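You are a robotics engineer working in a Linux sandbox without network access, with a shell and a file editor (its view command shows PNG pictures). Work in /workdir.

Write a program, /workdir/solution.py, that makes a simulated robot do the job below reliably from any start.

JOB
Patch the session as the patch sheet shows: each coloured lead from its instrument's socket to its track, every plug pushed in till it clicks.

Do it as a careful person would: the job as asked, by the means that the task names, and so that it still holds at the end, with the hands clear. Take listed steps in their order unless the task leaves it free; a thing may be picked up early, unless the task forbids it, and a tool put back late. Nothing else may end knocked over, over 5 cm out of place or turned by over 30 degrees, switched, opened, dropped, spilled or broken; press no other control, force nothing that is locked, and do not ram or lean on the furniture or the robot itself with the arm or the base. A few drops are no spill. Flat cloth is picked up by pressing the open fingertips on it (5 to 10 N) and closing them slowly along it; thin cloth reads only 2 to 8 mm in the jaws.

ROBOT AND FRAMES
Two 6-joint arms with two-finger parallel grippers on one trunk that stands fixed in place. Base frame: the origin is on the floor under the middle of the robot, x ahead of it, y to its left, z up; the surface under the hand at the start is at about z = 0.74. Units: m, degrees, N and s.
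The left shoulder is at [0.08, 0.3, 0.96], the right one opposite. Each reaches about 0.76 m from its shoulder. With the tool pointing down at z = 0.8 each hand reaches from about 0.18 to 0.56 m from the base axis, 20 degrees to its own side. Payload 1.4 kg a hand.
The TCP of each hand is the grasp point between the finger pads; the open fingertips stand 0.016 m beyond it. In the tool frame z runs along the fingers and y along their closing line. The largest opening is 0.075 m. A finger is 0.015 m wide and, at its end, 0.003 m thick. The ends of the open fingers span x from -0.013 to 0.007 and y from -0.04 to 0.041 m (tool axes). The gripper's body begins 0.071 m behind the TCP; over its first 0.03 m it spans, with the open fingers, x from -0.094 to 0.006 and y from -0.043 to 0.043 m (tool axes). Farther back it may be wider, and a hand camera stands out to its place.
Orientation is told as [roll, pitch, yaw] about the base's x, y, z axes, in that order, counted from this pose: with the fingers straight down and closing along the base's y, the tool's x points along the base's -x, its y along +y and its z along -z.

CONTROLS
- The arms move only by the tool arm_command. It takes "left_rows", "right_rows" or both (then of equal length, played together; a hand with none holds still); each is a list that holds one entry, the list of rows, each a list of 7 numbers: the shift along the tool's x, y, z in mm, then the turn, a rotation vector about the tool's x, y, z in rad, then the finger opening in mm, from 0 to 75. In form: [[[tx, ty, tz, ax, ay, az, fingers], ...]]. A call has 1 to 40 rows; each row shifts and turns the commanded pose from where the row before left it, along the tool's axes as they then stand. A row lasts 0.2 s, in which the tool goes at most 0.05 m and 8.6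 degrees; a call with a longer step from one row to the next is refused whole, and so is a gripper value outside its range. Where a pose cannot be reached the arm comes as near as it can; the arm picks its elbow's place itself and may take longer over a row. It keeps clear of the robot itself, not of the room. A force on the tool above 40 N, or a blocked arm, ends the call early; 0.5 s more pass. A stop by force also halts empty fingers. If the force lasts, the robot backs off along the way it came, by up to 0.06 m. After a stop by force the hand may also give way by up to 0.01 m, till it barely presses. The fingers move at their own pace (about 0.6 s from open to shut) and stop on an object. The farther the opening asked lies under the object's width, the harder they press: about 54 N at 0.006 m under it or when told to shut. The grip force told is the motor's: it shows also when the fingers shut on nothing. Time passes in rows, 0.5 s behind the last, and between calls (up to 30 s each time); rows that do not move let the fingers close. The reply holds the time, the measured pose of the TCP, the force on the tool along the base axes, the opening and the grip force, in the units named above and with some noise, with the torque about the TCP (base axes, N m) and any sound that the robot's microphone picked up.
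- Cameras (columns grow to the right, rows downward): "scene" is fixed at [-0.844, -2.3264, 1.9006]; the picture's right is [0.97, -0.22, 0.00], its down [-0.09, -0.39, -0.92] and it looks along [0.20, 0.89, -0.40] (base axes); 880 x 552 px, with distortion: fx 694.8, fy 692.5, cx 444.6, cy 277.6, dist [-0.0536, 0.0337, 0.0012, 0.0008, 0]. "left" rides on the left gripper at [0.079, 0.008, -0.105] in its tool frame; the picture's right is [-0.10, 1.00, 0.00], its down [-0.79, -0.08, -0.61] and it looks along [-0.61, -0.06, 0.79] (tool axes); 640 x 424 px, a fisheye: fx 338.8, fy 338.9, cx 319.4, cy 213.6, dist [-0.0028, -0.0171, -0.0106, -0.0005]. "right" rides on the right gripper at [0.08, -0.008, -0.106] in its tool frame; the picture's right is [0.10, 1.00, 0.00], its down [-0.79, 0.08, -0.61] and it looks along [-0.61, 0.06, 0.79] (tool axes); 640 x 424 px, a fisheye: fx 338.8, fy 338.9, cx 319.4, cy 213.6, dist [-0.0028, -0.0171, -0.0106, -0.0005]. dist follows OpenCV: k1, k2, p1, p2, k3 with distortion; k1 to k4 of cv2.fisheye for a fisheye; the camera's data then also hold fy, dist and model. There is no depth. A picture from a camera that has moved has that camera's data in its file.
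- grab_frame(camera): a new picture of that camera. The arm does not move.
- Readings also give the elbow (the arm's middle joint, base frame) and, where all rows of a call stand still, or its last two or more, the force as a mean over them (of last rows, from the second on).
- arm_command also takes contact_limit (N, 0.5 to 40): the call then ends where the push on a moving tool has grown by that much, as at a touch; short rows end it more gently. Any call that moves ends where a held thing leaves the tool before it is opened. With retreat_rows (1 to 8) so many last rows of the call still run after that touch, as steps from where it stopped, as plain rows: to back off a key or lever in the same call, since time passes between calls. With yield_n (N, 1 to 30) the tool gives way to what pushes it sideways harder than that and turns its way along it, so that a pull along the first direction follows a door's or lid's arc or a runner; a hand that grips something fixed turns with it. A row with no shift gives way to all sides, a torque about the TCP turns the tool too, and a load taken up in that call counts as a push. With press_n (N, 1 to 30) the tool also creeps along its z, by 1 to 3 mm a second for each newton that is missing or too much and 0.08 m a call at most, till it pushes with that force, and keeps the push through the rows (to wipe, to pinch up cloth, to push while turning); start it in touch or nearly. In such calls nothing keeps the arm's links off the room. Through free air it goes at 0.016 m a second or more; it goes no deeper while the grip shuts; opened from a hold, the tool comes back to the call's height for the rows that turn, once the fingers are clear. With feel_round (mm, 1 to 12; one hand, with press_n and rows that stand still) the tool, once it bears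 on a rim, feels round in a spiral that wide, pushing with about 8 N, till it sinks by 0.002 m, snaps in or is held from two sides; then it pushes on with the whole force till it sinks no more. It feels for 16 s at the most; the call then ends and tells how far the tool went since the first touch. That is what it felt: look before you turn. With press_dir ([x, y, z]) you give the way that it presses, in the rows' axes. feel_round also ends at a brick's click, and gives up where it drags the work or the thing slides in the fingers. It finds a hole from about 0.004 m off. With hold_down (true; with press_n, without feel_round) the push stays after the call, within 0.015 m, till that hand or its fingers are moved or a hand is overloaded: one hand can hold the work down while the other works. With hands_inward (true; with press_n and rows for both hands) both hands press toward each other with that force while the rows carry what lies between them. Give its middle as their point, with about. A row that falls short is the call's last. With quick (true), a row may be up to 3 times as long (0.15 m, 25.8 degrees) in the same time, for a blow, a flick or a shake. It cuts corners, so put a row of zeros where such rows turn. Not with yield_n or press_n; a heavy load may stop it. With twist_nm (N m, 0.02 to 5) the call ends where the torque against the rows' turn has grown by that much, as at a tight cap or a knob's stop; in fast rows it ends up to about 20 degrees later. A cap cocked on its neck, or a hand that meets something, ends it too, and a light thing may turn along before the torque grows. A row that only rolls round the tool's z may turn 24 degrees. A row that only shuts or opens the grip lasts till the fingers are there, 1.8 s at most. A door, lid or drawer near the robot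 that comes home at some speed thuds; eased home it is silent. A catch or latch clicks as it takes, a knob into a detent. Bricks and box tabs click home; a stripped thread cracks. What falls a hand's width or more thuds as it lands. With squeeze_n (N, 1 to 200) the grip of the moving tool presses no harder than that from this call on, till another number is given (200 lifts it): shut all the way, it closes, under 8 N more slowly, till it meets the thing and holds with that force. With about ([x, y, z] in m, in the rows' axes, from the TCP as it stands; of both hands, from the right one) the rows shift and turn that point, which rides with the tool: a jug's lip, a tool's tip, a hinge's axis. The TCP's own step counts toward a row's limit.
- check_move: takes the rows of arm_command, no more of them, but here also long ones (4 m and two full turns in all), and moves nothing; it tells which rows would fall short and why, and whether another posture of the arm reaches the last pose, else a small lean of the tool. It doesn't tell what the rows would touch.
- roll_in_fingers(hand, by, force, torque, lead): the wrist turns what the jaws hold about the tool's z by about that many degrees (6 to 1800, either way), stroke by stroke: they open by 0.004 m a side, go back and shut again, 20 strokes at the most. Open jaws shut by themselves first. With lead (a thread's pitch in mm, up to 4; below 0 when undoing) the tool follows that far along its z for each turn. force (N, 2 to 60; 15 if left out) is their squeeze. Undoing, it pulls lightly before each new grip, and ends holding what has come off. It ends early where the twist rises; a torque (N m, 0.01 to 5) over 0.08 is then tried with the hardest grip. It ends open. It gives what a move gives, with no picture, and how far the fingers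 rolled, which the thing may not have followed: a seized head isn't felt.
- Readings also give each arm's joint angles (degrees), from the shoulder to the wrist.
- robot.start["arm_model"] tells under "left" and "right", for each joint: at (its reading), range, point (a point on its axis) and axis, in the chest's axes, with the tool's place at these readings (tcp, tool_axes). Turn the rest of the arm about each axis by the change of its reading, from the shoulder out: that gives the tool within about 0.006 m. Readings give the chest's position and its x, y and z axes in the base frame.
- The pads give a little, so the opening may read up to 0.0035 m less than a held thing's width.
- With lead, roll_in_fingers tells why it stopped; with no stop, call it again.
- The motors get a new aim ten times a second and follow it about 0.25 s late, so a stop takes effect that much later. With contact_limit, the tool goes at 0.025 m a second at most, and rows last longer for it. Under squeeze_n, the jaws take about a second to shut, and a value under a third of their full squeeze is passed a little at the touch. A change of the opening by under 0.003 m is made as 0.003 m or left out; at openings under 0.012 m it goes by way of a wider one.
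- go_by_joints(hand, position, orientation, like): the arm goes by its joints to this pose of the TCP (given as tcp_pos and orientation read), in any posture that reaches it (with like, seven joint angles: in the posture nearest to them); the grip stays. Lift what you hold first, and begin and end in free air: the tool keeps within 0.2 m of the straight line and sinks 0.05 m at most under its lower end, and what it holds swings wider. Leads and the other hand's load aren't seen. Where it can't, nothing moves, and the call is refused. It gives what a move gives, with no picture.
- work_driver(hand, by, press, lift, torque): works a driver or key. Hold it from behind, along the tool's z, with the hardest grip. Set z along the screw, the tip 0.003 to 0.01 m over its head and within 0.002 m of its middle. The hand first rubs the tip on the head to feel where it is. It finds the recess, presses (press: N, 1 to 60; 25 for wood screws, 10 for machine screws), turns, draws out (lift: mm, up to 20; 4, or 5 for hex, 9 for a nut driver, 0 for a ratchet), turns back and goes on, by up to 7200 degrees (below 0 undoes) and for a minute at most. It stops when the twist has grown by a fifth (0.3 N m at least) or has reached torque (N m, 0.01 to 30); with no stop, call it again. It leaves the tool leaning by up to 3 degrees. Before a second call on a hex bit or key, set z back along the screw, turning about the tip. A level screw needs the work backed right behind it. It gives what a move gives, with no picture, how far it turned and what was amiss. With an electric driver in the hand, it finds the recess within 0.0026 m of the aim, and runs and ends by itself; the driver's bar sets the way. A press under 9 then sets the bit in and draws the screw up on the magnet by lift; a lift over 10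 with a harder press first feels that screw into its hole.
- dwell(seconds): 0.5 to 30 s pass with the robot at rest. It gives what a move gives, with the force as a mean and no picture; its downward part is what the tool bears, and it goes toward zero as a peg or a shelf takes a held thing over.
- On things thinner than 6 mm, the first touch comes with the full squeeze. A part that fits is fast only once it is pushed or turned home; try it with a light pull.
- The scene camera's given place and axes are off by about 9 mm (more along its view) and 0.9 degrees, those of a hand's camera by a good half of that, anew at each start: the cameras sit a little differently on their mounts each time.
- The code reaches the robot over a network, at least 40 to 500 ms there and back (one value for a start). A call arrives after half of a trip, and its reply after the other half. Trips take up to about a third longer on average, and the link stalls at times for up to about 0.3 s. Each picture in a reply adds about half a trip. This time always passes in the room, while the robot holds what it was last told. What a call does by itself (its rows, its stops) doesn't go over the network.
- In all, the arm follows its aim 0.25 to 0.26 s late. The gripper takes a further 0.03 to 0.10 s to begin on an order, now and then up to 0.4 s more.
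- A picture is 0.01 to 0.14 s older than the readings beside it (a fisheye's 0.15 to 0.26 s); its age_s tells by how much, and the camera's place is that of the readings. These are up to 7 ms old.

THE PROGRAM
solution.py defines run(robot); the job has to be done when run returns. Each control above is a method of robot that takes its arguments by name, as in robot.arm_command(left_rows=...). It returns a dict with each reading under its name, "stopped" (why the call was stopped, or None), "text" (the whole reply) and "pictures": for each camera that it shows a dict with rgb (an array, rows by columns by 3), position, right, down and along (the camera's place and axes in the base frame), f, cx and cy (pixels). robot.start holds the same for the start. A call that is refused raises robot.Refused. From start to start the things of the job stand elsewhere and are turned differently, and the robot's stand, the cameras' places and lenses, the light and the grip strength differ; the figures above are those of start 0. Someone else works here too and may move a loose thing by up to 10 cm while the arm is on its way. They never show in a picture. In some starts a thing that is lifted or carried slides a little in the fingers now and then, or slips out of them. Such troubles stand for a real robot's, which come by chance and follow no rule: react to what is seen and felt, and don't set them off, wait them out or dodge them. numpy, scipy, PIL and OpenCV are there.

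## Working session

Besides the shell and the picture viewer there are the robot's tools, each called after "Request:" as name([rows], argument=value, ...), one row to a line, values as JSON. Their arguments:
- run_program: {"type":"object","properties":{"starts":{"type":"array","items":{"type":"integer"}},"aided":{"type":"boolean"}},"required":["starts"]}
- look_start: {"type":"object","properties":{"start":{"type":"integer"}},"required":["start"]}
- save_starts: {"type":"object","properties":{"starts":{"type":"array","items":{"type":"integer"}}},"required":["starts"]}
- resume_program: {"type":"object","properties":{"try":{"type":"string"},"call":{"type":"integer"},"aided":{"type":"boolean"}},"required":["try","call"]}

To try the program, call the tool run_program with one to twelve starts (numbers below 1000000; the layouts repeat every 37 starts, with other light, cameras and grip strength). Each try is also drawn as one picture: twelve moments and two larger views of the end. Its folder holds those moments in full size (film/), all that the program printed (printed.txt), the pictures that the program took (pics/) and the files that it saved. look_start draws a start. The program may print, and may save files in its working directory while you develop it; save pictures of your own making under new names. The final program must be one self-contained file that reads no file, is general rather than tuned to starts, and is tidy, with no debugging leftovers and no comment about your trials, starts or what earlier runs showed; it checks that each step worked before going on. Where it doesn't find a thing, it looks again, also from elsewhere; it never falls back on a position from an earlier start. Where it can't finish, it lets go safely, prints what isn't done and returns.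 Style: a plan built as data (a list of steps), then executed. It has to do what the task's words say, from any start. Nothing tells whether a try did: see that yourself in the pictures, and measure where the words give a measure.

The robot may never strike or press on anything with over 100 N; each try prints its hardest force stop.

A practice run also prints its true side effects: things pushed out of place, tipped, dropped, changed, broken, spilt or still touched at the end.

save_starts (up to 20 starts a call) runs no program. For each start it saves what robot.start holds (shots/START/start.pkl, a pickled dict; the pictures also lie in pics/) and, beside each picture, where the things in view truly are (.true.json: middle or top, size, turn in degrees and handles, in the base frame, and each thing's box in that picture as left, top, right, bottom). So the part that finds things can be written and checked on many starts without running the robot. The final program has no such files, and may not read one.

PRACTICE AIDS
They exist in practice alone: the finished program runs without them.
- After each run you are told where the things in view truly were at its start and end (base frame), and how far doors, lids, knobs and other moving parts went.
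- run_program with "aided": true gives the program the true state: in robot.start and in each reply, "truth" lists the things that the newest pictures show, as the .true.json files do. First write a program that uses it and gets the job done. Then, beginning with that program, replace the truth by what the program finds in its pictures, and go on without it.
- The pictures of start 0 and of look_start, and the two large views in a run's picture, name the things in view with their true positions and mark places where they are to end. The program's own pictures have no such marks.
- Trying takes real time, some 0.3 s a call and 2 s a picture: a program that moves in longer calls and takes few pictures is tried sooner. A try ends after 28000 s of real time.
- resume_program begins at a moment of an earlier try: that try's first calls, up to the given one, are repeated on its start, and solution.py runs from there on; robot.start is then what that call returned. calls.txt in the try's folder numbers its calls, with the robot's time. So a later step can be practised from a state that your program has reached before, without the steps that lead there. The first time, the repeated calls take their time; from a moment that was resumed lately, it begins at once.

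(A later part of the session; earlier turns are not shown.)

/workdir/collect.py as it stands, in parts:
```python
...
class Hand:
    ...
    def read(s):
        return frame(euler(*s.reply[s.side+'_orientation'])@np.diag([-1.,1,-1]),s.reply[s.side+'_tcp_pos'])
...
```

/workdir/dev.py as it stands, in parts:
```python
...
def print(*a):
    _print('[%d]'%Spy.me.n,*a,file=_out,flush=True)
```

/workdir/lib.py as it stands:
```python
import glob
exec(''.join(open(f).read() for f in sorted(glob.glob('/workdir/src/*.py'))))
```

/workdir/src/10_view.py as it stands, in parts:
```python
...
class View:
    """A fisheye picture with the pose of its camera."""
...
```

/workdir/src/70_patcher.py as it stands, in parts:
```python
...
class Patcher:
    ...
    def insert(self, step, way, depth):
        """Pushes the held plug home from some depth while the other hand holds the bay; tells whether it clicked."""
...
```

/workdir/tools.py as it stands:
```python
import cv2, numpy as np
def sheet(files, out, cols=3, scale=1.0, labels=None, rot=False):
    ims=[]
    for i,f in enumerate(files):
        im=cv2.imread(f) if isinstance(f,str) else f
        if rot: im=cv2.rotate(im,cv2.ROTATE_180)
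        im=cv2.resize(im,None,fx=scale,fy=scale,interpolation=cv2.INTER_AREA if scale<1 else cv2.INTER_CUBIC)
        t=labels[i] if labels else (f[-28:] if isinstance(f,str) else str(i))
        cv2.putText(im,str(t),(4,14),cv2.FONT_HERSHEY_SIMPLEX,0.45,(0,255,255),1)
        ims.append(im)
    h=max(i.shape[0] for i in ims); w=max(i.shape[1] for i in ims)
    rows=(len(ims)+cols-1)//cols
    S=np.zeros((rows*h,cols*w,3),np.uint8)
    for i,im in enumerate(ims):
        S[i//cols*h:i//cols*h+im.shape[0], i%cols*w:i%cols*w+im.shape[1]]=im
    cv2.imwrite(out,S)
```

```bash
cd /workdir && sed -n '/^\[74\]/,/^\[127\]/p' runs/020_start2/log.txt | cut -c1-150; sed -n '/^\[219\]/,/^\[270\]/p' runs/020_start2/log.txt | cut -c1-150
```

```text
[74]   bay True [-0.1  0.4 -0.1] [-0.1  0.1  0.1] 29
[75]     settle right [-1.9  0.5 -0.5] [-0.2  0.1 -0.2]
[76]    F 2 p 0.0 [ 0.5 -0.1  1.1] [-0.2 -0.3 -0.3] [-1.  0. -1.] 
[77]    F 2 p 0.0 [ 3.2 -0.8 -0.1] [-0.2 -0.2 -0.3] [-1.  0. -1.] 
[78]    F 2 p 0.0 [ 6.3 -0.4 -0.1] [-0.1  0.1 -0.1] [-0.  1. -2.] 
[79]    F 2 p 0.0 [ 8.9  0.2 -0.3] [-0.2  0.2 -0.2] [-1. -0. -1.] 
[80]    F 4 p-0.1 [10.3  0.  -0.9] [-0.2  0.3 -0.1] [-6. -1.  1.] 
[81]    F 7 p-0.2 [11.2 -0.7 -0.5] [-0.2 -0.3 -0.3] [-3. -0. -6.] 
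[82]    F10 p-0.1 [12.6 -0.6 -0.2] [-0.4 -0.2 -0.1] [-6. -0. -5.] 
[83]    F12 p 0.0 [15.  -0.8  0.3] [-0.4 -0.6 -0.1] [-5. -1. -8.] 
[84]    F12 p 0.3 [16.4 -0.5 -0.2] [-0.4  0.2 -0.1] [-10.   0.  -5.] 
[85]    F12 p 0.2 [17.3 -1.   0.1] [-0.2  0.2 -0.2] [-10.   0.  -4.] 
[86]    F14 p 0.1 [18.1 -0.5  0.2] [-0.4 -0.   0. ] [-11.   0.  -4.] 
[87]    F16 p 0.2 [18.4 -1.2 -0.1] [-0.4  0.2 -0.2] [-12.   0.  -6.] 
[88]    F18 p 0.1 [18.8 -1.2 -0.3] [-0.5  0.   0. ] [-16.  -1.  -5.] 
[89]    F20 p 0.1 [19.6 -1.7  0.2] [-0.2 -0.  -0.1] [-16.   0.  -5.] 
[90]    F20 p 0.1 [20.5 -2.6 -0.2] [-0.3  0.1 -0.2] [-15.   0.  -5.] 
[91]    F20 p 0.0 [21.4 -2.6 -0.1] [-0.3  0.1 -0.2] [-16.  -0.  -6.] 
[92]    F20 p 0.0 [22.7 -2.7  0.2] [-0.1 -0.3 -0.2] [-17.  -0.  -6.] 
[98] green plug into track 6: the plug did not click
[103]   depth_in green 13 True 0.73 23.5
[105]   bay True [ 0.2  0.4 -0.5] [-0.2  0.   0.1] 27
[107]     settle right [-1.2  1.1 -0. ] [-0.  -0.3 -0. ]
[109]   bay True [0.  1.  0.2] [-0.2  0.   0.1] 26
[109]   holder left 0.02 50 0
[112]   hold 6 [ 1.5 -2.7  3.2] [ 1.2 -0.8  7.3]
[113]   hold 21.0 [ 2.7 -1.5 -1. ] [-0.5  1.5 21.9]
[114]   bay True [-0.1  0.9  0.1] [-0.1  0.   0.1] 26
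[115]    F 4 p 0.0 [24.  -0.6 -0.4] [-0.4 -0.2 -0.3] [-4.  0. -0.] 
[116]    F 7 p 0.1 [23.7 -1.3 -0.3] [-0.2 -0.1 -0.2] [-6.  1. -1.] 
[117]    F10 p 0.1 [24.8 -1.3 -0. ] [-0.2 -0.2 -0.1] [-4.  0. -2.] 
[118]    F12 p 0.2 [24.1 -2.2 -0.8] [-0.2  0.3 -0.4] [-12.  -0.  -1.] 
[119]    F14 p 0.1 [24.8 -1.1  0. ] [-0.  -0.1 -0. ] [-7.  1. -5.] 
[120]    F16 p 0.1 [25.5 -1.5  0.3] [-0.2 -0.2 -0.1] [-12.  -0.  -0.] 
[121]    F18 p 0.2 [25.6 -2.9 -0.3] [-0.4  0.1 -0.4] [-16.   0.  -0.] 
[122]    F20 p 0.1 [26.7 -2.3  0.3] [-0.3 -0.1 -0.2] [-10.   1.  -6.] 
[123]    F22 p 0.2 [27.1 -2.3 -0.3] [-0.2  0.1 -0.2] [-16.  -0.  -4.] 
[124]    F23 p 0.1 [27.7 -2.  -0.6] [-0.4  0.2 -0.2] [-14.  -1. -10.] 
[125]    F23 p 0.1 [29.  -2.3  0.3] [-0.1 -0.2 -0.1] [-14.   0.  -6.] 
[126]    F23 p 0.1 [29.9 -2.3  0. ] [-0.3 -0.1 -0.2] [-17.  -0.  -5.] SNAP
[134]   found green 1 [(-56, -34, 16)]
[134] green plug into instrument socket 5 right 40 0 opening 34 lane None (-56, -34, 16)
[136]   examine 0.68 [-1.8 -1.1] free 0.63 [ 1.1 -0.1 -1.7] [16.8 -2.1]
[137]     settle right [-1.1  2.1  0.2] [ 0.  -0.4  0.2]
[138]     settle right [-0.5  0.4 -0.8] [0.  0.1 0.1]
[141]   picked 0.0134 [ 0.8 -0.4 -0.4]
[143]   bay True [1.  0.2 0.1] [-0.   0.1 -0. ] 33
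[143]   holder left 0.08 50 0
[146]   hold 6 [ 1.1 -2.8  2.3] [ 0.  -1.3  7.2]
[147]   hold 21.0 [ 0.8 -2.2 -0.9] [ 0.   0.2 22.2]
[148]   bay True [ 1.4 -0.  -0.1] [-0.   0.1 -0. ] 33
[149]     settle right [-1.6  0.5 -1.4] [0.1 0.2 0.2]
[150]    F 2 p 0.0 [ 1.1 -0.6  0.4] [-0.1 -0.3 -0.2] [ 0. -0. -3.] 
[151]    F 2 p 0.0 [ 5.2  0.1 -0.1] [-0.1  0.   0.1] [-1. -1. -3.] 
[152]    F 2 p 0.0 [ 8.6 -1.9 -0.1] [-0.3  0.1 -0.2] [-2. -1.  0.] 
[153]    F 4 p-0.0 [13.4 -1.5  0.4] [-0.1 -0.3 -0.1] [-2. -1. -2.] 
[154]    F 4 p 0.1 [17.1 -2.   0.4] [-0.2 -0.  -0.2] [-7.  1.  4.] 
[155]    F 4 p 0.1 [17.3 -2.2 -0.2] [-0.2  0.6 -0.1] [-6.  1.  2.] 
[156]    F 7 p-0.1 [17.9 -2.8  0.1] [-0.2 -0.  -0.2] [-8. -1.  2.] 
[157]    F10 p-0.1 [18.5 -3.1  0.1] [-0.4  0.1 -0.2] [-10.  -0.   1.] 
[158]    F12 p-0.2 [18.1 -3.8 -1.3] [-0.6  0.6 -0.3] [-12.  -1.  -3.] 
[159]    F14 p-0.4 [20.4 -3.2  0.3] [-0.3 -0.4 -0.1] [-10.   1.  -2.] 
[160]    F14 p-0.2 [22.2 -3.4 -0.3] [-0.3 -0.1 -0.1] [-13.  -0.  -4.] 
[161]    F14 p-0.2 [24.3 -3.7 -0.2] [-0.2 -0.2 -0.2] [-12.  -0.  -3.] 
[162]    F14 p-0.1 [27.4 -3.5  0.4] [-0.2 -0.3 -0.3] [-11.  -0.  -1.] 
[163]    F14 p-0.0 [29.  -3.7 -0.7] [-0.3  0.3 -0.3] [-11.  -1.  -3.] SNAP
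[172]   found blue 1 [(-42, 388, -5), (-38, 431, -5)]
[172] blue plug into track 4 left 40 -20 opening 34 lane 0.05749999999999998 (-42, 388, -5)
[174]   examine 0.76 [-3.8 -1.6] free 0.5 [-0.8 -1.7 -1.5] [-4.9 -2.5]
[175]     settle left [-0.6 -2.1  0.4] [-0.1 -0.1 -0. ]
[176]     settle left [ 0.5 -0.5  0.3] [-0.1 -0.  -0.2]
[179]   picked 0.013 [ 0.4 -1.3 -1. ]
[183]   bay True [ 0.1 -0.9 -0.1] [0.  0.2 0.2] 28
[183]   holder right -0.02 50 40
[186]   hold 6 [1.7 1.6 0.2] [-0.4  0.1  6. ]
[187]   hold 21.0 [ 1.6  0.9 -2.2] [ 0.2  0.3 21.8]
[188]   bay True [ 0.6 -0.8 -0.2] [0.  0.2 0.2] 28
[189]     settle left [ 1.  -0.5  0.8] [ 0.1  0.  -0.2]
[190]    F 2 p 0.0 [4.2 2.9 0.7] [-19.6  -0.5   0.5] [-0.  1. -1.] 
[191]    F 2 p 0.0 [ 8.9  3.5 -0.2] [-19.3   0.    0.3] [-4.  3.  2.] 
[192]    F 4 p-0.0 [13.8  2.6  0.7] [-19.6  -0.    0. ] [-5.  1.  4.] 
[193]    F 4 p-0.0 [16.1  4.  -1.3] [-19.5   0.8  -0. ] [-7.  3.  1.] 
[194]    F 4 p-0.3 [16.4  4.3 -1.1] [-19.7   0.3  -0.1] [-5.  2. -0.] 
[195]    F 7 p-0.5 [17.3  4.5 -0.2] [-19.5   0.2   0.1] [-10.   3.   2.] 
[196]    F10 p-0.5 [18.6  4.8  0.8] [-19.7   0.1  -0. ] [-11.  -0.   2.] 
[197]    F12 p-0.6 [20.4  5.3  0.5] [-20.1   0.   -0.1] [-13.   0.   2.] 
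[198]    F12 p-0.6 [20.4  5.4 -0.1] [-19.9   0.2  -0.1] [-14.   0.   2.] 
[199]    F14 p-0.7 [21.7  6.2 -0.7] [-19.8   0.2   0. ] [-16.   2.   0.] 
[200]    F16 p-0.7 [26.3  7.   0.4] [-20.1  -0.4   0.2] [-15.   2.   0.] 
[201]    F16 p-0.6 [30.4  7.2 -0.1] [-20.2  -0.3   0. ] [-17.   2.  -0.] SNAP
[210]   found blue 1 [(-57, 38, -8)]
[210] blue plug into instrument socket 6 right 40 0 opening 34 lane None (-57, 38, -8)
[212]   examine 0.79 [-2.1 -0. ] free 0.72 [ 0.4 -0.1 -1.3] [-7.3 -3.7]
[213]     settle right [0.9 2.1 0.7] [-0.1 -0.1 -0.1]
[214]     settle right [-1.   0.5 -0.8] [ 0.1  0.2 -0.1]
[217]   picked 0.013 [ 1.   0.2 -0.2]
[219]   bay True [ 2.7 -1.4 -0.3] [-0.1  0.  -0.2] 29
[219]   holder left 0.04 50 0
[222]   hold 6 [ 1.7 -2.4  2.3] [-0.4 -0.2  7.8]
[223]   hold 21.0 [ 3.8 -1.8 -0.8] [ 0.8 -0.2 22.2]
[224]   bay True [ 3.  -1.4 -0.6] [-0.1  0.1 -0.2] 29
[225]     settle right [-4.8 -1.3 -3.1] [ 0.1  1.2 -0.3]
[226]     settle right [-4.5  0.1 -3.5] [-0.3  1.2  0.2]
[227]     settle right [-4.3 -1.1 -2.3] [ 0.1  0.9 -0.2]
[228]    F 2 p 0.0 [-9.2 -0.4 -7.7] [-0.4  2.6  0.1] [-7.  0. -1.] 
[229]    F 2 p 0.0 [-3.7 -0.2 -0.5] [-0.1 -0.  -0. ] [-2.  1. -4.] 
[230]    F 2 p 0.0 [1.  0.1 0.2] [-0.1  0.  -0. ] [-5. -1. -2.] 
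[231]    F 2 p 0.0 [ 3.8  0.4 -0. ] [-0.2  0.4 -0.1] [-6. -0.  1.] 
[233]     settle right [7.3 1.3 2.4] [ 0.2 -1.7  0. ]
[234]     settle right [6.5 1.  2.9] [ 0.3 -1.4 -0.1]
[235]     settle right [5.5 1.3 3.3] [ 0.4 -1.6 -0.1]
[236]    F 2 p 0.0 [0.9 1.7 3.3] [ 0.2 -0.3  0.1] [  8.   1. -15.] 
[237]    F 2 p 0.0 [ 2.4 -0.1  3.1] [ 0.1  0.6 -0. ] [ 3.  1. -4.] 
[238]    F 2 p 0.0 [ 2.3 -0.4  2.5] [-0.2  0.9  0.4] [ 0.  0. -2.] 
[239]    F 2 p 0.0 [2.4 0.3 2.6] [-0.2  0.8  0.4] [ 0.  1. -2.] 
[241]     settle right [4.4 1.  6. ] [-0.  -1.3  0.2]
[242]     settle right [-11.4  -2.8  -5.2] [-0.5  2.8  0.2]
[243]     settle right [-6.2 -1.  -3. ] [-0.2  1.3 -0.3]
[244]    F 2 p 0.0 [-10.4  -1.6  -9.5] [-0.3  2.7 -0.1] [-6.  1.  1.] 
[245]    F 2 p 0.0 [-3.3 -0.1 -0.9] [-0.1 -0.5  0.1] [-2.  0. -3.] 
[246]    F 2 p 0.0 [-0.4  0.1 -2. ] [-0.3  0.7  0.2] [-5.  1.  4.] 
[247]    F 2 p 0.0 [-0.6  0.4 -3.6] [-0.2  1.5  0.1] [-10.   0.   8.] 
[249]     settle right [ 1.7 -0.4  1.1] [-0.3 -0.1  0. ]
[250]    F 2 p 0.0 [0.6 1.7 0.2] [-0.5  0.3 -0.1] [-4. -0.  0.] 
[251]    F 2 p 0.0 [ 1.3  0.1 -1.7] [-0.4  1.1 -0.1] [-6. -1.  4.] 
[252]    F 2 p 0.0 [ 1.2  0.9 -1.8] [-0.5  1.2 -0.1] [-6. -1.  3.] 
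[253]    F 2 p 0.0 [ 1.4  1.4 -1.8] [-0.5  1.2 -0. ] [-6.  0.  4.] 
[255]     settle right [3.1 1.3 1.8] [ 0.1 -0.3  0.1]
[256]     settle right [2.3 1.4 1.7] [ 0.3 -0.7  0.3]
[257]     settle right [1.6 0.6 1.5] [ 0.2 -0.7  0.1]
[258]    F 2 p 0.0 [ 1.  -1.4  1.8] [0.2 0.  0. ] [-2.  1.  2.] 
[259]    F 2 p 0.0 [ 1.  -1.3 -1.8] [-0.   1.3  0.1] [-7.  0.  4.] 
[260]    F 2 p 0.0 [ 0.8 -1.2 -2.3] [-0.2  1.2  0.1] [-5.  1.  2.] 
[261]    F 2 p 0.0 [ 0.9 -1.4 -2.2] [-0.2  1.1  0. ] [-4.  0.  3.] 
[270] blue plug into instrument socket 6: the plug does not find its socket
[275]   depth_in blue 5 True 0.02 26.4
[277]   found blue 1 [(-47, 61, 2)]
[277] blue plug into instrument socket 6 right 40 0 opening 34 lane None (-47, 61, 2)
[279]   examine 0.77 [-2.4  1. ] free 0.65 [-0.8  0.8 -0.7] [ 2.4 -1.3]
[280]     settle right [-1.8 -1.1 -2. ] [-0.6  0.7 -0.4]
[281]     settle right [ 0.5 -1.1 -0.1] [ 0.2 -0.1  0. ]
[284]     !! stopped in row 1 (right hand): the force on the tool passed its limit at 40 N (the readings are from after the stop); the commanded pose 
[284]   picked 0.0132 [ 1.3  0.2 -0.2]
[286]   bay True [ 2.1  0.1 -0.4] [-0.1  0.  -0.1] 30
[286]   holder left 0.04 50 0
[289]   hold 6 [ 1.5 -0.4  1.3] [-1.3  1.3  6.3]
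[290]   hold 21.0 [ 2.3 -0.4 -0.8] [ 1.   0.4 22.1]
[291]   bay True [ 2.5 -0.1 -0.6] [-0.1  0.  -0.1] 29
[292]     settle right [-0.5 -0.5 -0.8] [ 0.2  0.2 -0.1]
[293]    F 2 p 0.0 [ 1.5 -0.7  1. ] [ 0.  -0.2 -0.3] [-0. -0. -2.] 
[294]    F 2 p 0.0 [ 6.9 -1.   0.8] [-0.  -0.3 -0.4] [ 1. -0. -2.] 
[295]    F 4 p 0.0 [11.  -1.9  0.5] [-0.  -0.1 -0.5] [-4.  1.  0.] 
[296]    F 4 p 0.0 [15.4 -1.7  0.7] [ 0.1 -0.1 -0.1] [-3.  0.  1.] 
[297]    F 4 p 0.1 [15.4 -2.3 -0. ] [ 0.   0.2 -0.2] [-6. -0.  0.] 
[298]    F 7 p-0.0 [16.4 -2.8 -0.2] [ 0.2  0.2 -0.2] [-8.  0. -0.] 
[299]    F10 p-0.1 [17.6 -2.5  0.3] [-0.   0.1 -0.2] [-8.  0. -1.] 
[300]    F12 p-0.1 [18.5 -3.2  0.2] [ 0.2  0.  -0.1] [-12.   1.   2.] 
[301]    F14 p-0.1 [18.5 -3.6 -0.5] [ 0.4  0.5 -0.2] [-16.   1.   2.] 
[302]    F16 p-0.3 [19.3 -3.6  0.1] [ 0.3 -0.2 -0.1] [-15.   0.   1.] 
[303]    F18 p-0.3 [20.2 -3.5 -1.1] [ 0.1  0.3 -0.2] [-16.   1.  -5.] 
[304]    F20 p-0.4 [23.2 -3.6 -0.5] [ 0.1 -0.3 -0.2] [-15.   1.  -7.] 
[305]    F20 p-0.2 [25.1 -3.9 -1.3] [ 0.1 -0.2 -0.2] [-19.   0.  -4.] 
[306]    F20 p-0.1 [27.7 -3.8 -1.2] [ 0.2  0.  -0.2] [-17.   1.  -5.] SNAP
[314]   found yellow 1 [(-70, 149, 1), (-69, 192, -1)]
[314] yellow plug into track 3 right 40 0 opening 34 lane None (-70, 149, 1)
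[316]   examine 0.71 [-4.  -0.7] free 0.63 [ 0.6 -0.4 -2.1] [ 0.2 -3.9]
[317]     settle right [ 0.6  0.6 -0.3] [ 0.1  0.  -0.2]
[320]   picked 0.0132 [ 1.9 -1.6 -0.9]
[322]   bay True [2.8 0.8 0.6] [ 0.   0.  -0.2] 18
[322]   holder left 0.14 50 20
[325]   hold 6 [-0.1 -0.7  0.6] [-0.6  1.4  5.8]
[326]   hold 21.0 [ 0.1 -1.6 -1.6] [ 0.5 -0.2 22. ]
[327]   bay True [3.1 0.6 0.3] [ 0.   0.1 -0.2] 18
[328]     settle right [ 0.6  0.2 -0.7] [ 0.   0.1 -0. ]
[329]    F 2 p 0.0 [ 2.2 -1.2  0.6] [-0.1 -0.5 -0.5] [ 1.  0. -2.] 
[330]    F 2 p 0.0 [ 7.1 -1.1  0.2] [-0.3 -0.1 -0.3] [-1. -0. -0.] 
[331]    F 4 p 0.0 [11.4 -2.3 -0.3] [-0.5  0.1 -0.6] [-3.  0. -2.] 
[332]    F 4 p-0.0 [15.2 -2.7 -0.2] [-0.3 -0.1 -0.4] [-6. -0.  2.] 
[333]    F 4 p-0.0 [15.3 -2.9 -0.5] [-0.4  0.4 -0.1] [-6. -0.  2.] 
[334]    F 7 p-0.1 [16.1 -3.6 -0.9] [-0.3  0.3 -0.2] [-8.  0.  1.] 
[335]    F10 p-0.3 [17.4 -3.8 -0.1] [-0.1 -0.  -0.4] [-11.   0.   3.] 
[336]    F12 p-0.3 [17.8 -4.4 -1.2] [-0.2  0.4 -0.1] [-12.  -1.  -2.] 
[337]    F14 p-0.5 [20.2 -4.3 -0. ] [ 0.1 -0.3 -0.3] [-12.   1.  -1.] 
[338]    F14 p-0.3 [21.6 -4.6 -0. ] [ 0.   0.1 -0.2] [-12.   0.  -0.] 
[339]    F14 p-0.4 [22.4 -4.6 -0.6] [0.  0.1 0. ] [-14.   0.  -1.] 
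[340]    F16 p-0.4 [24.5 -4.9 -0.3] [ 0.2 -0.1 -0.2] [-11.   0.  -5.] 
[341]    F16 p-0.3 [25.8 -4.8 -1.1] [ 0.1  0.1 -0.1] [-15.   0.  -4.] 
[342]    F18 p-0.4 [28.3 -5.  -0.1] [ 0.4 -0.2 -0.2] [-13.   2.  -6.] SNAP
[350]   found yellow 1 [(-66, 187, 39)]
[350] yellow plug into instrument socket 4 right 40 0 opening 34 lane None (-66, 187, 39)
[352]   examine 0.64 [ 0.2 -1.6] free 0.6 [ 1.3 -0.5 -0.9] [38.6 -4. ]
[353]     settle right [-0.2 -0.8 -0.4] [-0.1  0.2 -0.1]
[356]   picked 0.0132 [ 1.7 -2.  -0.6]
[358]   bay True [ 4.3 -0.9  0.2] [ 0.  -0.  -0.4] 28
[358]   holder left 0.12 50 20
[361]   hold 6 [ 1.1 -0.6  1.1] [-0.5 -0.1  6.2]
[362]   hold 21.0 [ 1.1  0.7 -2. ] [-0.2  0.2 21.3]
[363]   bay True [ 4.6 -0.8 -0.2] [ 0.   0.  -0.4] 28
[364]     settle right [0.9 0.4 0.5] [0.2 0.2 0.1]
[365]    F 2 p 0.0 [ 0.8 -0.   0.3] [-0.2 -0.1 -0.1] [-2. -1. -1.] 
[366]    F 2 p 0.0 [ 6.1 -0.9  0.7] [ 0.1 -0.1 -0.1] [ 1.  1. -1.] 
[367]    F 2 p 0.0 [10.5 -0.8  0.2] [ 0.   0.  -0.4] [ 0. -0. -0.] 
[368]    F 4 p-0.0 [15.4 -1.1 -0.1] [ 0.2  0.  -0.1] [-2.  0. -2.] 
[369]    F 4 p-0.0 [17.3 -1.6 -0.4] [ 0.  -0.  -0.1] [-4.  0. -1.] 
[370]    F 7 p-0.0 [18.4 -2.2 -0.9] [-0.1  0.2 -0.2] [-7.  0. -3.] 
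[371]    F10 p-0.1 [20.2 -2.6 -0.1] [-0. -0. -0.] [-9.  1. -1.] 
[372]    F10 p-0.1 [21.5 -2.9 -1. ] [-0.2  0.1 -0.1] [-11.  -2.  -1.] 
[373]    F12 p-0.1 [24.3 -3.2 -1.1] [ 0.  -0.2 -0. ] [-9.  1. -6.] 
[374]    F12 p-0.1 [27.  -2.9 -0.7] [ 0.2  0.1 -0.1] [-10.   2.  -4.] 
[375]    F12 p-0.1 [28.7 -3.3 -1.4] [ 0.2  0.3 -0.1] [-10.   1.  -5.] SNAP
[384]   found red 1 [(-50, 294, -5), (-46, 338, -5)]
[384] red plug into track 2 left 40 0 opening 34 lane None (-50, 294, -5)
[386]   examine 0.79 [-3.7 -0. ] free 0.72 [ 0.8 -0.5 -2.4] [-4.3 -2.5]
[387]     settle left [ 1.8 -1.3  2.2] [-0.1  0.   0. ]
[388]     settle left [-0.7  0.3 -0.3] [ 0.  -0.  -0.1]
[391]   picked 0.0128 [ 0.9 -0.4 -1. ]
[393]   bay True [ 2.8 -1.9 -0.2] [ 0.1  0.2 -0.2] 14
[393]   holder right 0.02 50 0
[394]     !! right hand out of reach, approached as far as the arm can: row 18 (row 18: the arm would meet the other arm; short by 0.013 m and 0.0 deg
[400] red plug into track 2: the right arm stopped: out of reach
[405]   depth_in red 9 True 0.15 -3.4
[407]   found red 1 [(-47, 110, -30), (-50, 310, 51)]
[407] red plug into track 2 left 40 0 opening 34 lane None (-47, 110, -30)
[410]   examine 0.86 [-2.8  0.5] free 0.7 [-0.4 -0.9 -1.5] [-30.4  -3.6]
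[411]     settle left [0.3 1.4 0.1] [-0.1 -0.2  0.1]
[414]   picked 0.0134 [ 0.7 -1.1  0.1]
[416]   bay True [ 3.1 -1.7  0.2] [ 0.1  0.1 -0.2] 14
[416]   holder right 0.02 50 0
[417]     !! right hand out of reach, approached as far as the arm can: row 18 (row 18: the arm would meet the other arm; short by 0.009 m and 0.0 deg
[423] red plug into track 2: the right arm stopped: out of reach
[428]   depth_in red 9 True 0.16 -3.7
[430]   found red 1 [(-51, 113, -32), (-50, 310, 51)]
[430] red plug into track 2 left 40 0 opening 34 lane None (-51, 113, -32)
[433]   examine 0.82 [-3.8  1.3] free 0.66 [-0.8 -0.7 -1.6] [-30.5  -3.6]
[434]     settle left [-0.8  2.2 -1. ] [0.2 0.1 0. ]
[435]     settle left [ 1.3 -1.5  0.9] [-0.3 -0.1 -0.1]
[438]   picked 0.0134 [ 1.9  0.7 -0.9]
[440]   bay True [ 2.5 -1.8  0.1] [ 0.1  0.1 -0.2] 14
[440]   holder right 0.02 50 0
[441]     !! right hand out of reach, approached as far as the arm can: row 18 (row 18: the arm would meet the other arm; short by 0.014 m and 0.0 deg
< truncated lines 241-285 >
....5 -1.1 -1.4] [-31.  -3.]
[550]     settle left [-0.6  0.7  0. ] [-0.1  0.  -0.1]
[553]   picked 0.0134 [1.  0.2 0.1]
[555]   bay True [ 2.6 -1.8  0.1] [ 0.1  0.2 -0.2] 14
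[555]   holder right 0.02 50 0
[556]     !! right hand out of reach, approached as far as the arm can: row 18 (row 18: the arm would meet the other arm; short by 0.011 m and 0.0 deg
[562] red plug into track 2: the right arm stopped: out of reach
[567]   depth_in red 9 True 0.16 -4.1
[569]   found red 1 [(-51, 112, -31), (-50, 308, 51)]
[569] red plug into track 2 left 40 0 opening 34 lane None (-51, 112, -31)
[572]   examine 0.83 [-6.1  2.4] free 0.61 [ 0.6 -1.9 -3.6] [-30.8  -3.8]
[573]     settle left [ 0.2 -0.3 -0.4] [-0.1 -0.1  0. ]
[576]   picked 0.0132 [3.9 1.  1.2]
[578]   bay True [ 2.7 -1.6 -0.1] [ 0.1  0.2 -0.2] 15
[578]   holder right 0.02 50 20
[581]   hold 6 [3.7 0.8 1. ] [ 0.5 -0.1  6.4]
[582]   hold 21.0 [ 0.7  0.6 -3.4] [ 0.5  0.3 21.4]
[583]   bay True [ 3.2 -1.5 -0.4] [ 0.1  0.2 -0.2] 16
[584]     settle left [-1.3  0.6 -1.3] [ 0.  0. -0.]
[585]    F 2 p 0.0 [2.3 1.3 0.4] [-0.2 -0.4  0.3] [ 0. -1. -1.] 
[586]    F 2 p 0.0 [ 6.5  3.1 -3. ] [0.2 0.2 0.1] [-2.  2. -3.] 
[587]    F 2 p 0.0 [10.5  2.3 -1.8] [ 0.2  0.  -0.1] [-1.  0. -1.] 
[588]    F 4 p-0.0 [13.1  3.5 -2. ] [ 0.3  0.1 -0.1] [-4.  0. -1.] 
[589]    F 4 p-0.1 [13.7  3.5 -2.3] [ 0.1  0.7 -0.3] [-6.  0.  1.] 
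[590]    F 7 p-0.4 [17.4  4.  -2.3] [-0.4 -0.6  0.2] [-4. -0. -5.] 
[591]    F 7 p-0.1 [19.7  3.4 -1.5] [-0.4  0.2  0.2] [-5. -1. -2.] 
[592]    F 7 p-0.2 [20.4  3.7 -1.3] [-0.6  0.2  0. ] [-5. -1. -1.] 
[593]    F10 p-0.3 [20.8  4.9 -2.6] [-0.3  0.1  0.1] [-10.   1.  -2.] 
[594]    F12 p-0.3 [22.3  4.6 -1.7] [-0.6 -0.1 -0. ] [-11.  -0.  -1.] 
[595]    F12 p-0.2 [22.4  5.3 -2.8] [-0.5  0.4 -0. ] [-12.   0.  -2.] 
[596]    F14 p-0.4 [22.8  6.  -3.4] [-0.6  0.3  0.1] [-14.   1.  -4.] 
[597]    F16 p-0.5 [24.5  6.  -2.5] [-0.8 -0.1  0.1] [-14.   1.  -2.] 
[598]    F16 p-0.5 [25.5  5.7 -2.7] [-0.6  0.1 -0.1] [-16.  -0.  -3.] 
[599]    F18 p-0.5 [27.9  6.6 -3.6] [-0.8 -0.   0.1] [-16.   1.  -6.] 
[600]    F18 p-0.5 [31.5  5.6 -2.3] [-1.1 -0.3  0.1] [-15.  -1.  -3.] 
[601]    F18 p-0.4 [34.2  6.4 -3. ] [-1.1 -0.1  0.3] [-16.   0.  -4.] SNAP
[609]   found red 1 [(-55, 302, 56)]
[609] red plug into instrument socket 1 left 40 0 opening 34 lane None (-55, 302, 56)
[611]   examine 0.72 [-2.8 -2. ] free 0.59 [-0.4  0.3 -0.9] [56.7 -0.5]
[612]     settle left [-0.1  0.4 -0.5] [-0.1 -0.2 -0.2]
[615]   picked 0.0132 [ 0.2 -2.1 -0.7]
[617]   bay True [ 4.4 -1.  -0.8] [ 0.2  0.2 -0.3] 16
[617]   holder right 0.1 50 20
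[620]   hold 6 [ 2.3 -0.   0.5] [-1.  -0.5  5.6]
[621]   hold 21.0 [ 1.2 -0.2 -2. ] [-0.1  0.2 21.9]
[622]   bay True [ 4.9 -0.9 -1.1] [ 0.2  0.2 -0.2] 15
[623]     settle left [-1.  -0.2 -0.2] [-0.2  0.1  0.1]
[624]    F 2 p 0.0 [3.5 2.  1.7] [-0.3 -0.9  0.7] [-1.  0. -1.] 
[625]    F 2 p 0.0 [7.8 3.2 0.8] [ 0.5 -0.2  0.3] [-2.  1. -2.] 
[626]    F 4 p 0.0 [10.7  3.1  2. ] [ 0.2 -0.2  0.4] [-5. -0.  4.] 
[627]    F 4 p 0.1 [13.9  3.3  0.5] [0.3 0.2 0.2] [-5.  1.  0.] 
[628]    F 4 p 0.0 [16.5  3.   1.4] [-0.1  0.2  0. ] [-5. -0.  3.] 
[629]    F 4 p-0.1 [16.7  3.   1.5] [-0.1 -0.2  0. ] [-5. -0.  2.] 
[630]    F 7 p 0.0 [16.8  4.1  0.2] [ 0.1  0.2 -0.1] [-8.  1. -1.] 
[631]    F10 p-0.1 [17.9  4.1  1. ] [-0.6 -0.2  0. ] [-9. -2. -1.] 
[632]    F12 p 0.0 [18.1  5.1 -0. ] [-0.2  0.1  0.1] [-14.   1.  -1.] 
[633]    F14 p-0.0 [19.2  5.4  0.6] [-0.5 -0.   0.1] [-12.   1.  -1.] 
[634]    F16 p-0.0 [20.2  5.1  0.9] [-0.6  0.2  0. ] [-14.  -1.  -1.] 
[635]    F18 p-0.1 [21.7  6.  -0.2] [-0.8  0.1  0.1] [-17.   0.  -3.] 
[636]    F18 p-0.1 [24.   6.3 -0.2] [-0.8 -0.1  0.2] [-16.   1.  -3.] 
[637]    F18 p-0.1 [27.2  5.3  1.3] [-1.  -0.4  0.1] [-14.  -1.  -1.] 
[638]    F18 p 0.1 [29.5  5.8  0.1] [-0.7  0.1  0.2] [-16.   1.  -3.] SNAP
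[647]   found orange 1 [(-10, -263, -1), (-11, -307, 1)]
[647] orange plug into track 1 right 40 12 opening 34 lane 0.2175 (-11, -307, 1)
[649]   examine 0.83 [-3.1 -1.5] free 0.78 [ 1.4 -0.7 -2.7] [ 0.3 -2. ]
[650]     settle right [ 1.9  1.4 -0.7] [ 0.2 -0.3 -0.3]
[651]     settle right [ 0.4 -0.6  0.4] [-0.  -0.   0.2]
[654]   picked 0.013 [ 0.6  1.2 -0.4]
[658]   bay True [ 5.5  0.9 -0. ] [ 0.1  0.3 -0.6] 8
[658]   holder left 0.18 75 40
[661]   hold 6 [-1.5  0.2  0.6] [ 1.2 -0.6  6.3]
[662]   hold 21.0 [-2.9  0.8 -3.1] [ 0.   0.2 20.9]
[663]   bay True [ 5.8  0.8 -0.2] [ 0.2  0.3 -0.6] 8
[664]     settle right [-1.1 -1.4 -0.6] [-0.1  0.2  0.2]
[665]    F 2 p 0.0 [ 1.1 -2.6  0.6] [11.7 -0.3 -0.3] [-1. -0. -1.] 
[666]    F 2 p 0.0 [ 5.3 -2.8  0.5] [11.5 -0.1 -0.1] [-1.  0. -2.] 
[667]    F 2 p 0.0 [ 9.  -3.1  0.6] [11.5 -0.2 -0.2] [-2. -0.  2.] 
[668]    F 4 p 0.1 [13.6 -3.8  0.2] [11.7 -0.1 -0. ] [-2. -1. -1.] 
[669]    F 4 p 0.1 [15.8 -3.4  0.3] [11.9  0.3  0.3] [-5.  0.  1.] 
[670]    F 4 p 0.0 [16.  -3.4  0.2] [12.   0.1  0.3] [-4.  0.  0.] 
[671]    F 7 p-0.0 [16.8 -4.5  0.4] [12.   0.1  0.1] [-5. -0. -1.] 
[672]    F10 p-0.0 [17.3 -4.3  0.1] [11.9  0.2  0.2] [-9.  3. -2.] 
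[673]    F12 p-0.1 [18.4 -5.2  0.6] [12.  -0.   0.1] [-11.   1.  -0.] 
[674]    F14 p-0.1 [20.7 -6.2  0.2] [12.2 -0.2 -0.1] [-10.   1.  -3.] 
[675]    F14 p-0.0 [21.8 -6.4 -0.8] [12.3  0.1 -0. ] [-14.   1.  -4.] 
[676]    F16 p-0.0 [25.6 -6.3  0.3] [12.5 -0.3  0.1] [-12.   2.  -4.] 
[677]    F16 p 0.1 [28.3 -6.3 -0.1] [12.5  0.2  0.1] [-10.   2.  -5.] SNAP
[685]   found orange 1 [(-64, 217, 3)]
[685] orange plug into instrument socket 2 left 40 0 opening 34 lane None (-64, 217, 3)
[688]   examine 0.82 [-1.6 -1. ] free 0.74 [ 0.2 -0.8 -0.9] [ 3.8 -3.4]
[689]     settle left [-2.2  1.6 -0.5] [ 0.4  0.3 -0. ]
[690]     settle left [-1.3  1.4 -0.3] [0.5 0.2 0.1]
[693]   picked 0.013 [ 2.7  1.  -0.5]
[695]   bay True [ 6.2 -0.5 -0.7] [ 0.2 -0.  -0.3] 17
[695]   holder right 0.06 50 40
[698]   hold 6 [ 0.1  0.1 -0. ] [-0.3 -0.8  6.5]
[699]   hold 21.0 [-0.1  0.8 -2.3] [ 0.1 -0.2 22. ]
[700]   bay True [ 6.8 -0.8 -0.9] [ 0.2 -0.  -0.4] 15
[701]     settle left [0.7 0.1 0.5] [-0.2 -0.4  0.2]
[702]    F 2 p 0.0 [3.2 1.5 0.6] [-0.1 -0.6  0.5] [-1.  1. -2.] 
[703]    F 2 p 0.0 [10.   1.6  0.8] [-0.1 -0.6  0.4] [ 1. -1. -2.] 
[704]    F 4 p 0.2 [17.4  3.4  0.2] [ 0.1 -0.3  0.7] [-2.  2. -3.] 
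[705]    F 4 p 0.3 [19.6  3.   1. ] [-0.1  0.3  0.2] [-3. -0.  0.] 
[706]    F 7 p 0.2 [21.5  3.   1.8] [-0.2  0.2  0.1] [-6. -2.  1.] 
[707]    F 7 p 0.1 [21.7  4.4 -0.2] [0.1 0.7 0.1] [-9.  2. -0.] 
[708]    F10 p-0.1 [26.7  3.9  1.2] [-0.7 -0.8  0.2] [-7. -1. -2.] 
[709]    F10 p 0.2 [30.8  3.7  0.8] [-0.7 -0.1  0.4] [-7. -2. -1.] SNAP
[718]   found white 1 [(-69, -150, -3), (-69, -193, 1)]
[718] white plug into track 7 right 40 0 opening 34 lane None (-69, -150, -3)
[720]   examine 0.82 [0.6 1.2] free 0.67 [-0.   0.8  0.6] [-0.4  1.5]
[721]     settle right [ 0.5 -1.1  0. ] [-0.3 -0.1  0.2]
[724]   picked 0.0132 [ 1.2  1.1 -0.7]
[726]   bay True [ 6.2  0.2 -0.3] [-0.2  0.2 -0.3] 14
[726]   holder left 0.02 50 0
[729]   hold 6 [ 2.7 -1.1  3.4] [ 1.3 -1.2  7.3]
[730]   hold 21.0 [ 2.1 -1.  -1. ] [ 0.7 -1.2 21.3]
[731]   bay True [ 6.4 -0.2 -0.5] [-0.2  0.3 -0.4] 12
[732]     settle right [-0.4 -0.7 -0.5] [-0.   0.2  0.1]
[733]    F 2 p 0.0 [ 2.3 -0.9  1.6] [-0.4 -0.5  0.1] [-1.  0. -1.] 
[734]    F 2 p 0.0 [ 7.3 -0.9  0.4] [-0.1 -0.2  0.2] [ 0.  0. -2.] 
[735]    F 4 p 0.0 [11.9 -0.8 -0.3] [-0.3 -0.   0.2] [-4.  1. -1.] 
[736]    F 4 p 0.0 [16.1 -0.4 -0.4] [-0.3  0.   0.1] [-4.  0. -2.] 
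[737]    F 4 p-0.0 [17.7 -0.7 -0.6] [-0.2 -0.   0.2] [-4.  1. -2.] 
[738]    F 7 p 0.0 [19.3 -1.  -0.2] [-0.  -0.2  0.2] [-4.  0. -4.] 
[739]    F 7 p 0.1 [20.  -0.4 -0.8] [0.2 0.3 0.3] [-8.  0. -0.] 
[740]    F10 p-0.0 [21.3 -0.3 -0.1] [0.  0.3 0.1] [-9.  0.  1.] 
[741]    F12 p-0.2 [23.7 -0.   0.1] [-0.2 -0.3  0.4] [-7.  0. -4.] 
[742]    F12 p-0.0 [24.8  0.  -0.8] [-0.3  0.1  0.3] [-12.  -0.  -2.] 
[743]    F14 p-0.1 [27.4  0.1 -0.5] [-0.1 -0.2  0.3] [-10.   0.  -5.] 
[744]    F14 p 0.0 [30.3  0.2  0. ] [-0.1  0.   0.3] [-9. -0. -4.] SNAP
[752]   found white 1 [(-59, -203, -24)]
[752] white plug into instrument socket 8 right 40 0 opening 34 lane None (-59, -203, -24)
[754]   examine 0.74 [-0.8  1.4] free 0.67 [ 0.8  0.2 -0.6] [-21.6   2.4]
[755]     settle right [ 1.  -1.7 -0.7] [-0.2  0.1  0.2]
[758]   picked 0.0134 [ 1.2  2.5 -1.3]
[760]   bay True [ 6.5 -0.1 -0.5] [-0.2  0.2 -0.2] 15
[760]   holder left 0.02 50 0
[763]   hold 6 [ 0.8 -1.   2. ] [-1.5  0.8  6.9]
[764]   hold 21.0 [ 2.1 -1.8 -0.5] [ 0.3 -1.2 22.4]
[765]   bay True [ 6.6 -0.4 -1. ] [-0.2  0.3 -0.3] 16
[766]     settle right [ 0.5 -1.6 -1. ] [-0.2  0.   0.3]
[767]    F 2 p 0.0 [ 2.7 -0.5  0.6] [-0.2 -0.4  0.6] [-1. -0. -2.] 
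[768]    F 2 p 0.0 [ 9.1 -0.6  0. ] [-0.2 -0.1  0.3] [-1. -0. -2.] 
[769]    F 4 p 0.0 [15.8 -0.1  0. ] [-0.1 -0.3  0.3] [-3.  1. -2.] 
[770]    F 4 p 0.2 [18.3 -0.2 -0.2] [-0.1  0.2  0.4] [-4. -0. -1.] 
[771]    F 7 p 0.1 [21.6 -0.2  0.4] [ 0.2 -0.1  0.2] [-7. -1.  1.] 
[772]    F 7 p 0.1 [24.2 -0.2 -0.2] [0.1 0.  0.5] [-8.  1.  0.] 
[773]    F 7 p 0.1 [26.6 -0.1 -0.4] [0.  0.1 0.3] [-8.  0. -1.] 
[774]    F 7 p 0.1 [28.8  0.  -0.4] [0.2 0.1 0.2] [-9.  0.  0.] SNAP
[782]   found purple 1 [(-10, -361, -1), (-11, -405, 0)]
[782] purple plug into track 8 right 40 12 opening 34 lane None (-10, -361, -1)
[784]   examine 0.92 [-3.4  1.7] free 0.68 [ 0.9  1.4 -2.4] [-0.3 -2.8]
[785]     settle right [ 0.9 -1.1 -0.8] [-0.1 -0.1  0.2]
[788]   picked 0.0132 [ 1.1  1.8 -1.8]
[790]   bay True [ 6.5 -0.4 -0.7] [-0.3  0.2 -0.3] 11
[790]   holder left 0.02 50 0
[793]   hold 6 [ 1.6 -0.1  1.7] [-1.1  1.2  6. ]
[794]   hold 21.0 [ 3.2 -1.6 -0.2] [ 1.  -0.1 23.5]
[795]   bay True [ 6.8 -0.9 -0.7] [-0.3  0.2 -0.3] 10
[796]     settle right [-0.4 -1.4 -2.1] [-0.4 -0.1  0.2]
[797]     settle right [0.6 0.1 0.8] [ 0.  -0.1  0. ]
[798]    F 2 p 0.0 [ 2.1 -0.6  1.3] [11.7 -0.3 -0.1] [-1. -0. -2.] 
[799]    F 2 p 0.0 [ 7.1 -0.4  0.8] [11.9  0.3  0. ] [-1.  1.  0.] 
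[800]    F 4 p 0.0 [12.4 -0.6  0.8] [12.  -0.1 -0.1] [-4.  0.  0.] 
[801]    F 4 p 0.0 [15.6  0.2  0.2] [12.3  0.5 -0.1] [-8. -0.  4.] 
[802]    F 4 p-0.2 [15.9  0.4  0. ] [12.4  0.4 -0.1] [-9. -0.  4.] 
[803]    F 7 p-0.3 [16.4  0.4  0. ] [12.2  0.2  0. ] [-9.  0.  2.] 
[804]    F10 p-0.4 [17.   0.4 -0.2] [12.4  0.2 -0.1] [-14.  -1.   4.] 
[805]    F12 p-0.5 [17.5  0.7 -0.4] [12.3  0.3 -0. ] [-14.   0.   2.] 
[806]    F14 p-0.6 [17.9  1.  -0.8] [12.3  0.3  0. ] [-16.   1.  -1.] 
[807]    F16 p-0.7 [20.9  0.5  0.4] [11.8 -0.5 -0. ] [-14.  -1.  -0.] 
[808]    F16 p-0.5 [23.9  0.4  0.3] [11.8 -0.2  0.1] [-15.  -0.  -1.] 
[809]    F16 p-0.4 [27.3  0.3  0.5] [11.8 -0.2  0. ] [-14.  -0.  -0.] SNAP
[817]   found purple 1 [(-48, -360, -48)]
[817] purple plug into instrument socket 7 right 40 0 opening 34 lane None (-48, -360, -48)
[819]   examine 0.8 [-1.   2.1] free 0.76 [ 0.6  0.3 -1.3] [-48.4  -6.1]
[820]     settle right [ 1.6  0.2 -0.1] [ 0.1  0.1 -0. ]
[823]   picked 0.0132 [ 5.2 -1.1 -2.8]
[829]   found purple 1 [(-50, -236, -11)]
[829] purple plug into instrument socket 7 right 40 0 opening 34 lane None (-50, -236, -11)
[831]   examine 0.93 [-2.9 -0.1] free 0.76 [ 0.6 -0.4 -1.9] [-11.   -3.7]
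[832]     settle right [ 1.5 -0.2  0.2] [0. 0. 0.]
[835]   picked 0.0128 [ 2.7 -0.1 -1.6]
[837]   bay True [ 8.2 -1.4 -0.9] [-0.2  0.1 -0.4] 12
[837]   holder left 0.02 50 0
[840]   hold 6 [ 1.5 -2.1  1.9] [-1.6  2.   7.3]
[841]   hold 21.0 [ 1.7 -3.1 -1.2] [-1.   0.5 21.7]
[842]   bay True [ 8.6 -1.4 -1.1] [-0.2  0.  -0.4] 12
[843]     settle right [-4.2 -0.6 -3. ] [ 0.1  1.6 -0.2]
[844]     settle right [-3.8  0.3 -2.8] [-0.1  1.   0.1]
[845]     settle right [-3.4 -0.5 -2.5] [ 0.3  0.9 -0.1]
[846]    F 2 p 0.0 [-8.9  1.1 -5.9] [ 0.1  2.1 -0.1] [-7. -0. -0.] 
[847]    F 2 p 0.0 [-2.4 -0.1  2. ] [-0.4 -0.6  0. ] [-1. -0. -3.] 
[848]    F 2 p 0.0 [2.9 1.1 2.1] [-0.2 -0.6  0.1] [-4.  0.  0.] 
[849]    F 2 p 0.0 [7.1 1.1 1.5] [-0.3 -0.1  0.1] [-3.  1. -3.] 
[850]    F 4 p 0.0 [10.3  0.2  0.9] [-0.4  0.1 -0. ] [-5. -1. -2.] 
[851]    F 4 p-0.0 [11.4  0.6  0. ] [-0.3  0.6 -0. ] [-9. -0.  2.] 
[852]    F 7 p-0.3 [11.2  0.4 -0.1] [-0.6  0.1 -0.1] [-10.   0.  -2.] 
[853]    F10 p-0.3 [12.   0.4  0.5] [-0.5 -0.2 -0.2] [-11.  -1.  -3.] 
[854]    F12 p-0.2 [14.7  0.4  1.4] [-0.6 -0.5 -0.1] [-10.  -0.  -8.] 
[855]    F12 p-0.0 [16.8  0.9  0.7] [-0.5 -0.1 -0.1] [-11.   0.  -9.] 
[856]    F12 p 0.0 [18.8  1.   0.7] [-0.8  0.1 -0. ] [-10.  -1.  -9.] 
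[857]    F12 p 0.0 [20.8  0.9  0.8] [-0.9  0.  -0.1] [-10.  -1.  -9.] SNAP
[863] END calls 863 pics 136 bay (9, -1, 0) seated 14
[219]   bay True [ 2.7 -1.4 -0.3] [-0.1  0.  -0.2] 29
[219]   holder left 0.04 50 0
[222]   hold 6 [ 1.7 -2.4  2.3] [-0.4 -0.2  7.8]
[223]   hold 21.0 [ 3.8 -1.8 -0.8] [ 0.8 -0.2 22.2]
[224]   bay True [ 3.  -1.4 -0.6] [-0.1  0.1 -0.2] 29
[225]     settle right [-4.8 -1.3 -3.1] [ 0.1  1.2 -0.3]
[226]     settle right [-4.5  0.1 -3.5] [-0.3  1.2  0.2]
[227]     settle right [-4.3 -1.1 -2.3] [ 0.1  0.9 -0.2]
[228]    F 2 p 0.0 [-9.2 -0.4 -7.7] [-0.4  2.6  0.1] [-7.  0. -1.] 
[229]    F 2 p 0.0 [-3.7 -0.2 -0.5] [-0.1 -0.  -0. ] [-2.  1. -4.] 
[230]    F 2 p 0.0 [1.  0.1 0.2] [-0.1  0.  -0. ] [-5. -1. -2.] 
[231]    F 2 p 0.0 [ 3.8  0.4 -0. ] [-0.2  0.4 -0.1] [-6. -0.  1.] 
[233]     settle right [7.3 1.3 2.4] [ 0.2 -1.7  0. ]
[234]     settle right [6.5 1.  2.9] [ 0.3 -1.4 -0.1]
[235]     settle right [5.5 1.3 3.3] [ 0.4 -1.6 -0.1]
[236]    F 2 p 0.0 [0.9 1.7 3.3] [ 0.2 -0.3  0.1] [  8.   1. -15.] 
[237]    F 2 p 0.0 [ 2.4 -0.1  3.1] [ 0.1  0.6 -0. ] [ 3.  1. -4.] 
[238]    F 2 p 0.0 [ 2.3 -0.4  2.5] [-0.2  0.9  0.4] [ 0.  0. -2.] 
[239]    F 2 p 0.0 [2.4 0.3 2.6] [-0.2  0.8  0.4] [ 0.  1. -2.] 
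[241]     settle right [4.4 1.  6. ] [-0.  -1.3  0.2]
[242]     settle right [-11.4  -2.8  -5.2] [-0.5  2.8  0.2]
[243]     settle right [-6.2 -1.  -3. ] [-0.2  1.3 -0.3]
[244]    F 2 p 0.0 [-10.4  -1.6  -9.5] [-0.3  2.7 -0.1] [-6.  1.  1.] 
[245]    F 2 p 0.0 [-3.3 -0.1 -0.9] [-0.1 -0.5  0.1] [-2.  0. -3.] 
[246]    F 2 p 0.0 [-0.4  0.1 -2. ] [-0.3  0.7  0.2] [-5.  1.  4.] 
[247]    F 2 p 0.0 [-0.6  0.4 -3.6] [-0.2  1.5  0.1] [-10.   0.   8.] 
[249]     settle right [ 1.7 -0.4  1.1] [-0.3 -0.1  0. ]
[250]    F 2 p 0.0 [0.6 1.7 0.2] [-0.5  0.3 -0.1] [-4. -0.  0.] 
[251]    F 2 p 0.0 [ 1.3  0.1 -1.7] [-0.4  1.1 -0.1] [-6. -1.  4.] 
[252]    F 2 p 0.0 [ 1.2  0.9 -1.8] [-0.5  1.2 -0.1] [-6. -1.  3.] 
[253]    F 2 p 0.0 [ 1.4  1.4 -1.8] [-0.5  1.2 -0. ] [-6.  0.  4.] 
[255]     settle right [3.1 1.3 1.8] [ 0.1 -0.3  0.1]
[256]     settle right [2.3 1.4 1.7] [ 0.3 -0.7  0.3]
[257]     settle right [1.6 0.6 1.5] [ 0.2 -0.7  0.1]
[258]    F 2 p 0.0 [ 1.  -1.4  1.8] [0.2 0.  0. ] [-2.  1.  2.] 
[259]    F 2 p 0.0 [ 1.  -1.3 -1.8] [-0.   1.3  0.1] [-7.  0.  4.] 
[260]    F 2 p 0.0 [ 0.8 -1.2 -2.3] [-0.2  1.2  0.1] [-5.  1.  2.] 
[261]    F 2 p 0.0 [ 0.9 -1.4 -2.2] [-0.2  1.1  0. ] [-4.  0.  3.] 
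[270] blue plug into instrument socket 6: the plug does not find its socket
```

```bash
cd /workdir && cat > tmp/rv.py <<'EOF'
import pickle, glob, json, sys, os
sys.path.insert(0,'/workdir')
from lib import *
from tools import sheet
np.set_printoptions(precision=1,suppress=True,linewidth=200)
def load(run):
    d=glob.glob('/workdir/runs/%s*'%run)[0]
    o=pickle.load(open(d+'/out.pkl','rb'))
    files=[f for f in sorted(glob.glob(d+'/pics/*.png'),key=lambda f:int(os.path.basename(f).split('_')[0])) if not os.path.basename(f).startswith('000')]
    return d,o,files
def mk(dv,f):
    v=View.__new__(View); v.__dict__.update(dv)
    v.rgb=cv2.cvtColor(cv2.imread(f),cv2.COLOR_BGR2RGB); v.grey=cv2.cvtColor(v.rgb,cv2.COLOR_RGB2GRAY).astype(np.float32); v.file=f
    return v
EOF
python3 -c "
exec(open('tmp/rv.py').read())
d,o,files=load('020')
print(len(files),len(o['views']))
print([os.path.basename(f) for f in files[:30]])
print([(v['n'],v['side']) for v in o['views'][:30]])
print([os.path.basename(f) for f in files[-5:]])
print([(v['n'],v['side']) for v in o['views'][-5:]])
"
```

```text
136 136
['004_right.png', '006_right.png', '009_right.png', '011_right.png', '013_right.png', '016_right.png', '018_right.png', '021_right.png', '023_right.png', '026_right.png', '030_left.png', '032_left.png', '035_left.png', '037_left.png', '040_left.png', '042_left.png', '045_left.png', '047_left.png', '052_right.png', '055_right.png', '057_right.png', '060_right.png', '064_left.png', '066_left.png', '070_right.png', '073_right.png', '075_right.png', '078_right.png', '080_right.png', '088_right.png']
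[(3, 'right'), (5, 'right'), (7, 'right'), (9, 'right'), (11, 'right'), (13, 'right'), (15, 'right'), (17, 'right'), (19, 'right'), (21, 'right'), (24, 'left'), (26, 'left'), (28, 'left'), (30, 'left'), (32, 'left'), (34, 'left'), (36, 'left'), (38, 'left'), (41, 'right'), (43, 'right'), (45, 'right'), (47, 'right'), (50, 'left'), (52, 'left'), (55, 'right'), (57, 'right'), (59, 'right'), (61, 'right'), (63, 'right'), (69, 'right')]
['888_right.png', '898_right.png', '900_right.png', '906_right.png', '911_right.png']
[(819, 'right'), (829, 'right'), (831, 'right'), (837, 'right'), (842, 'right')]
```

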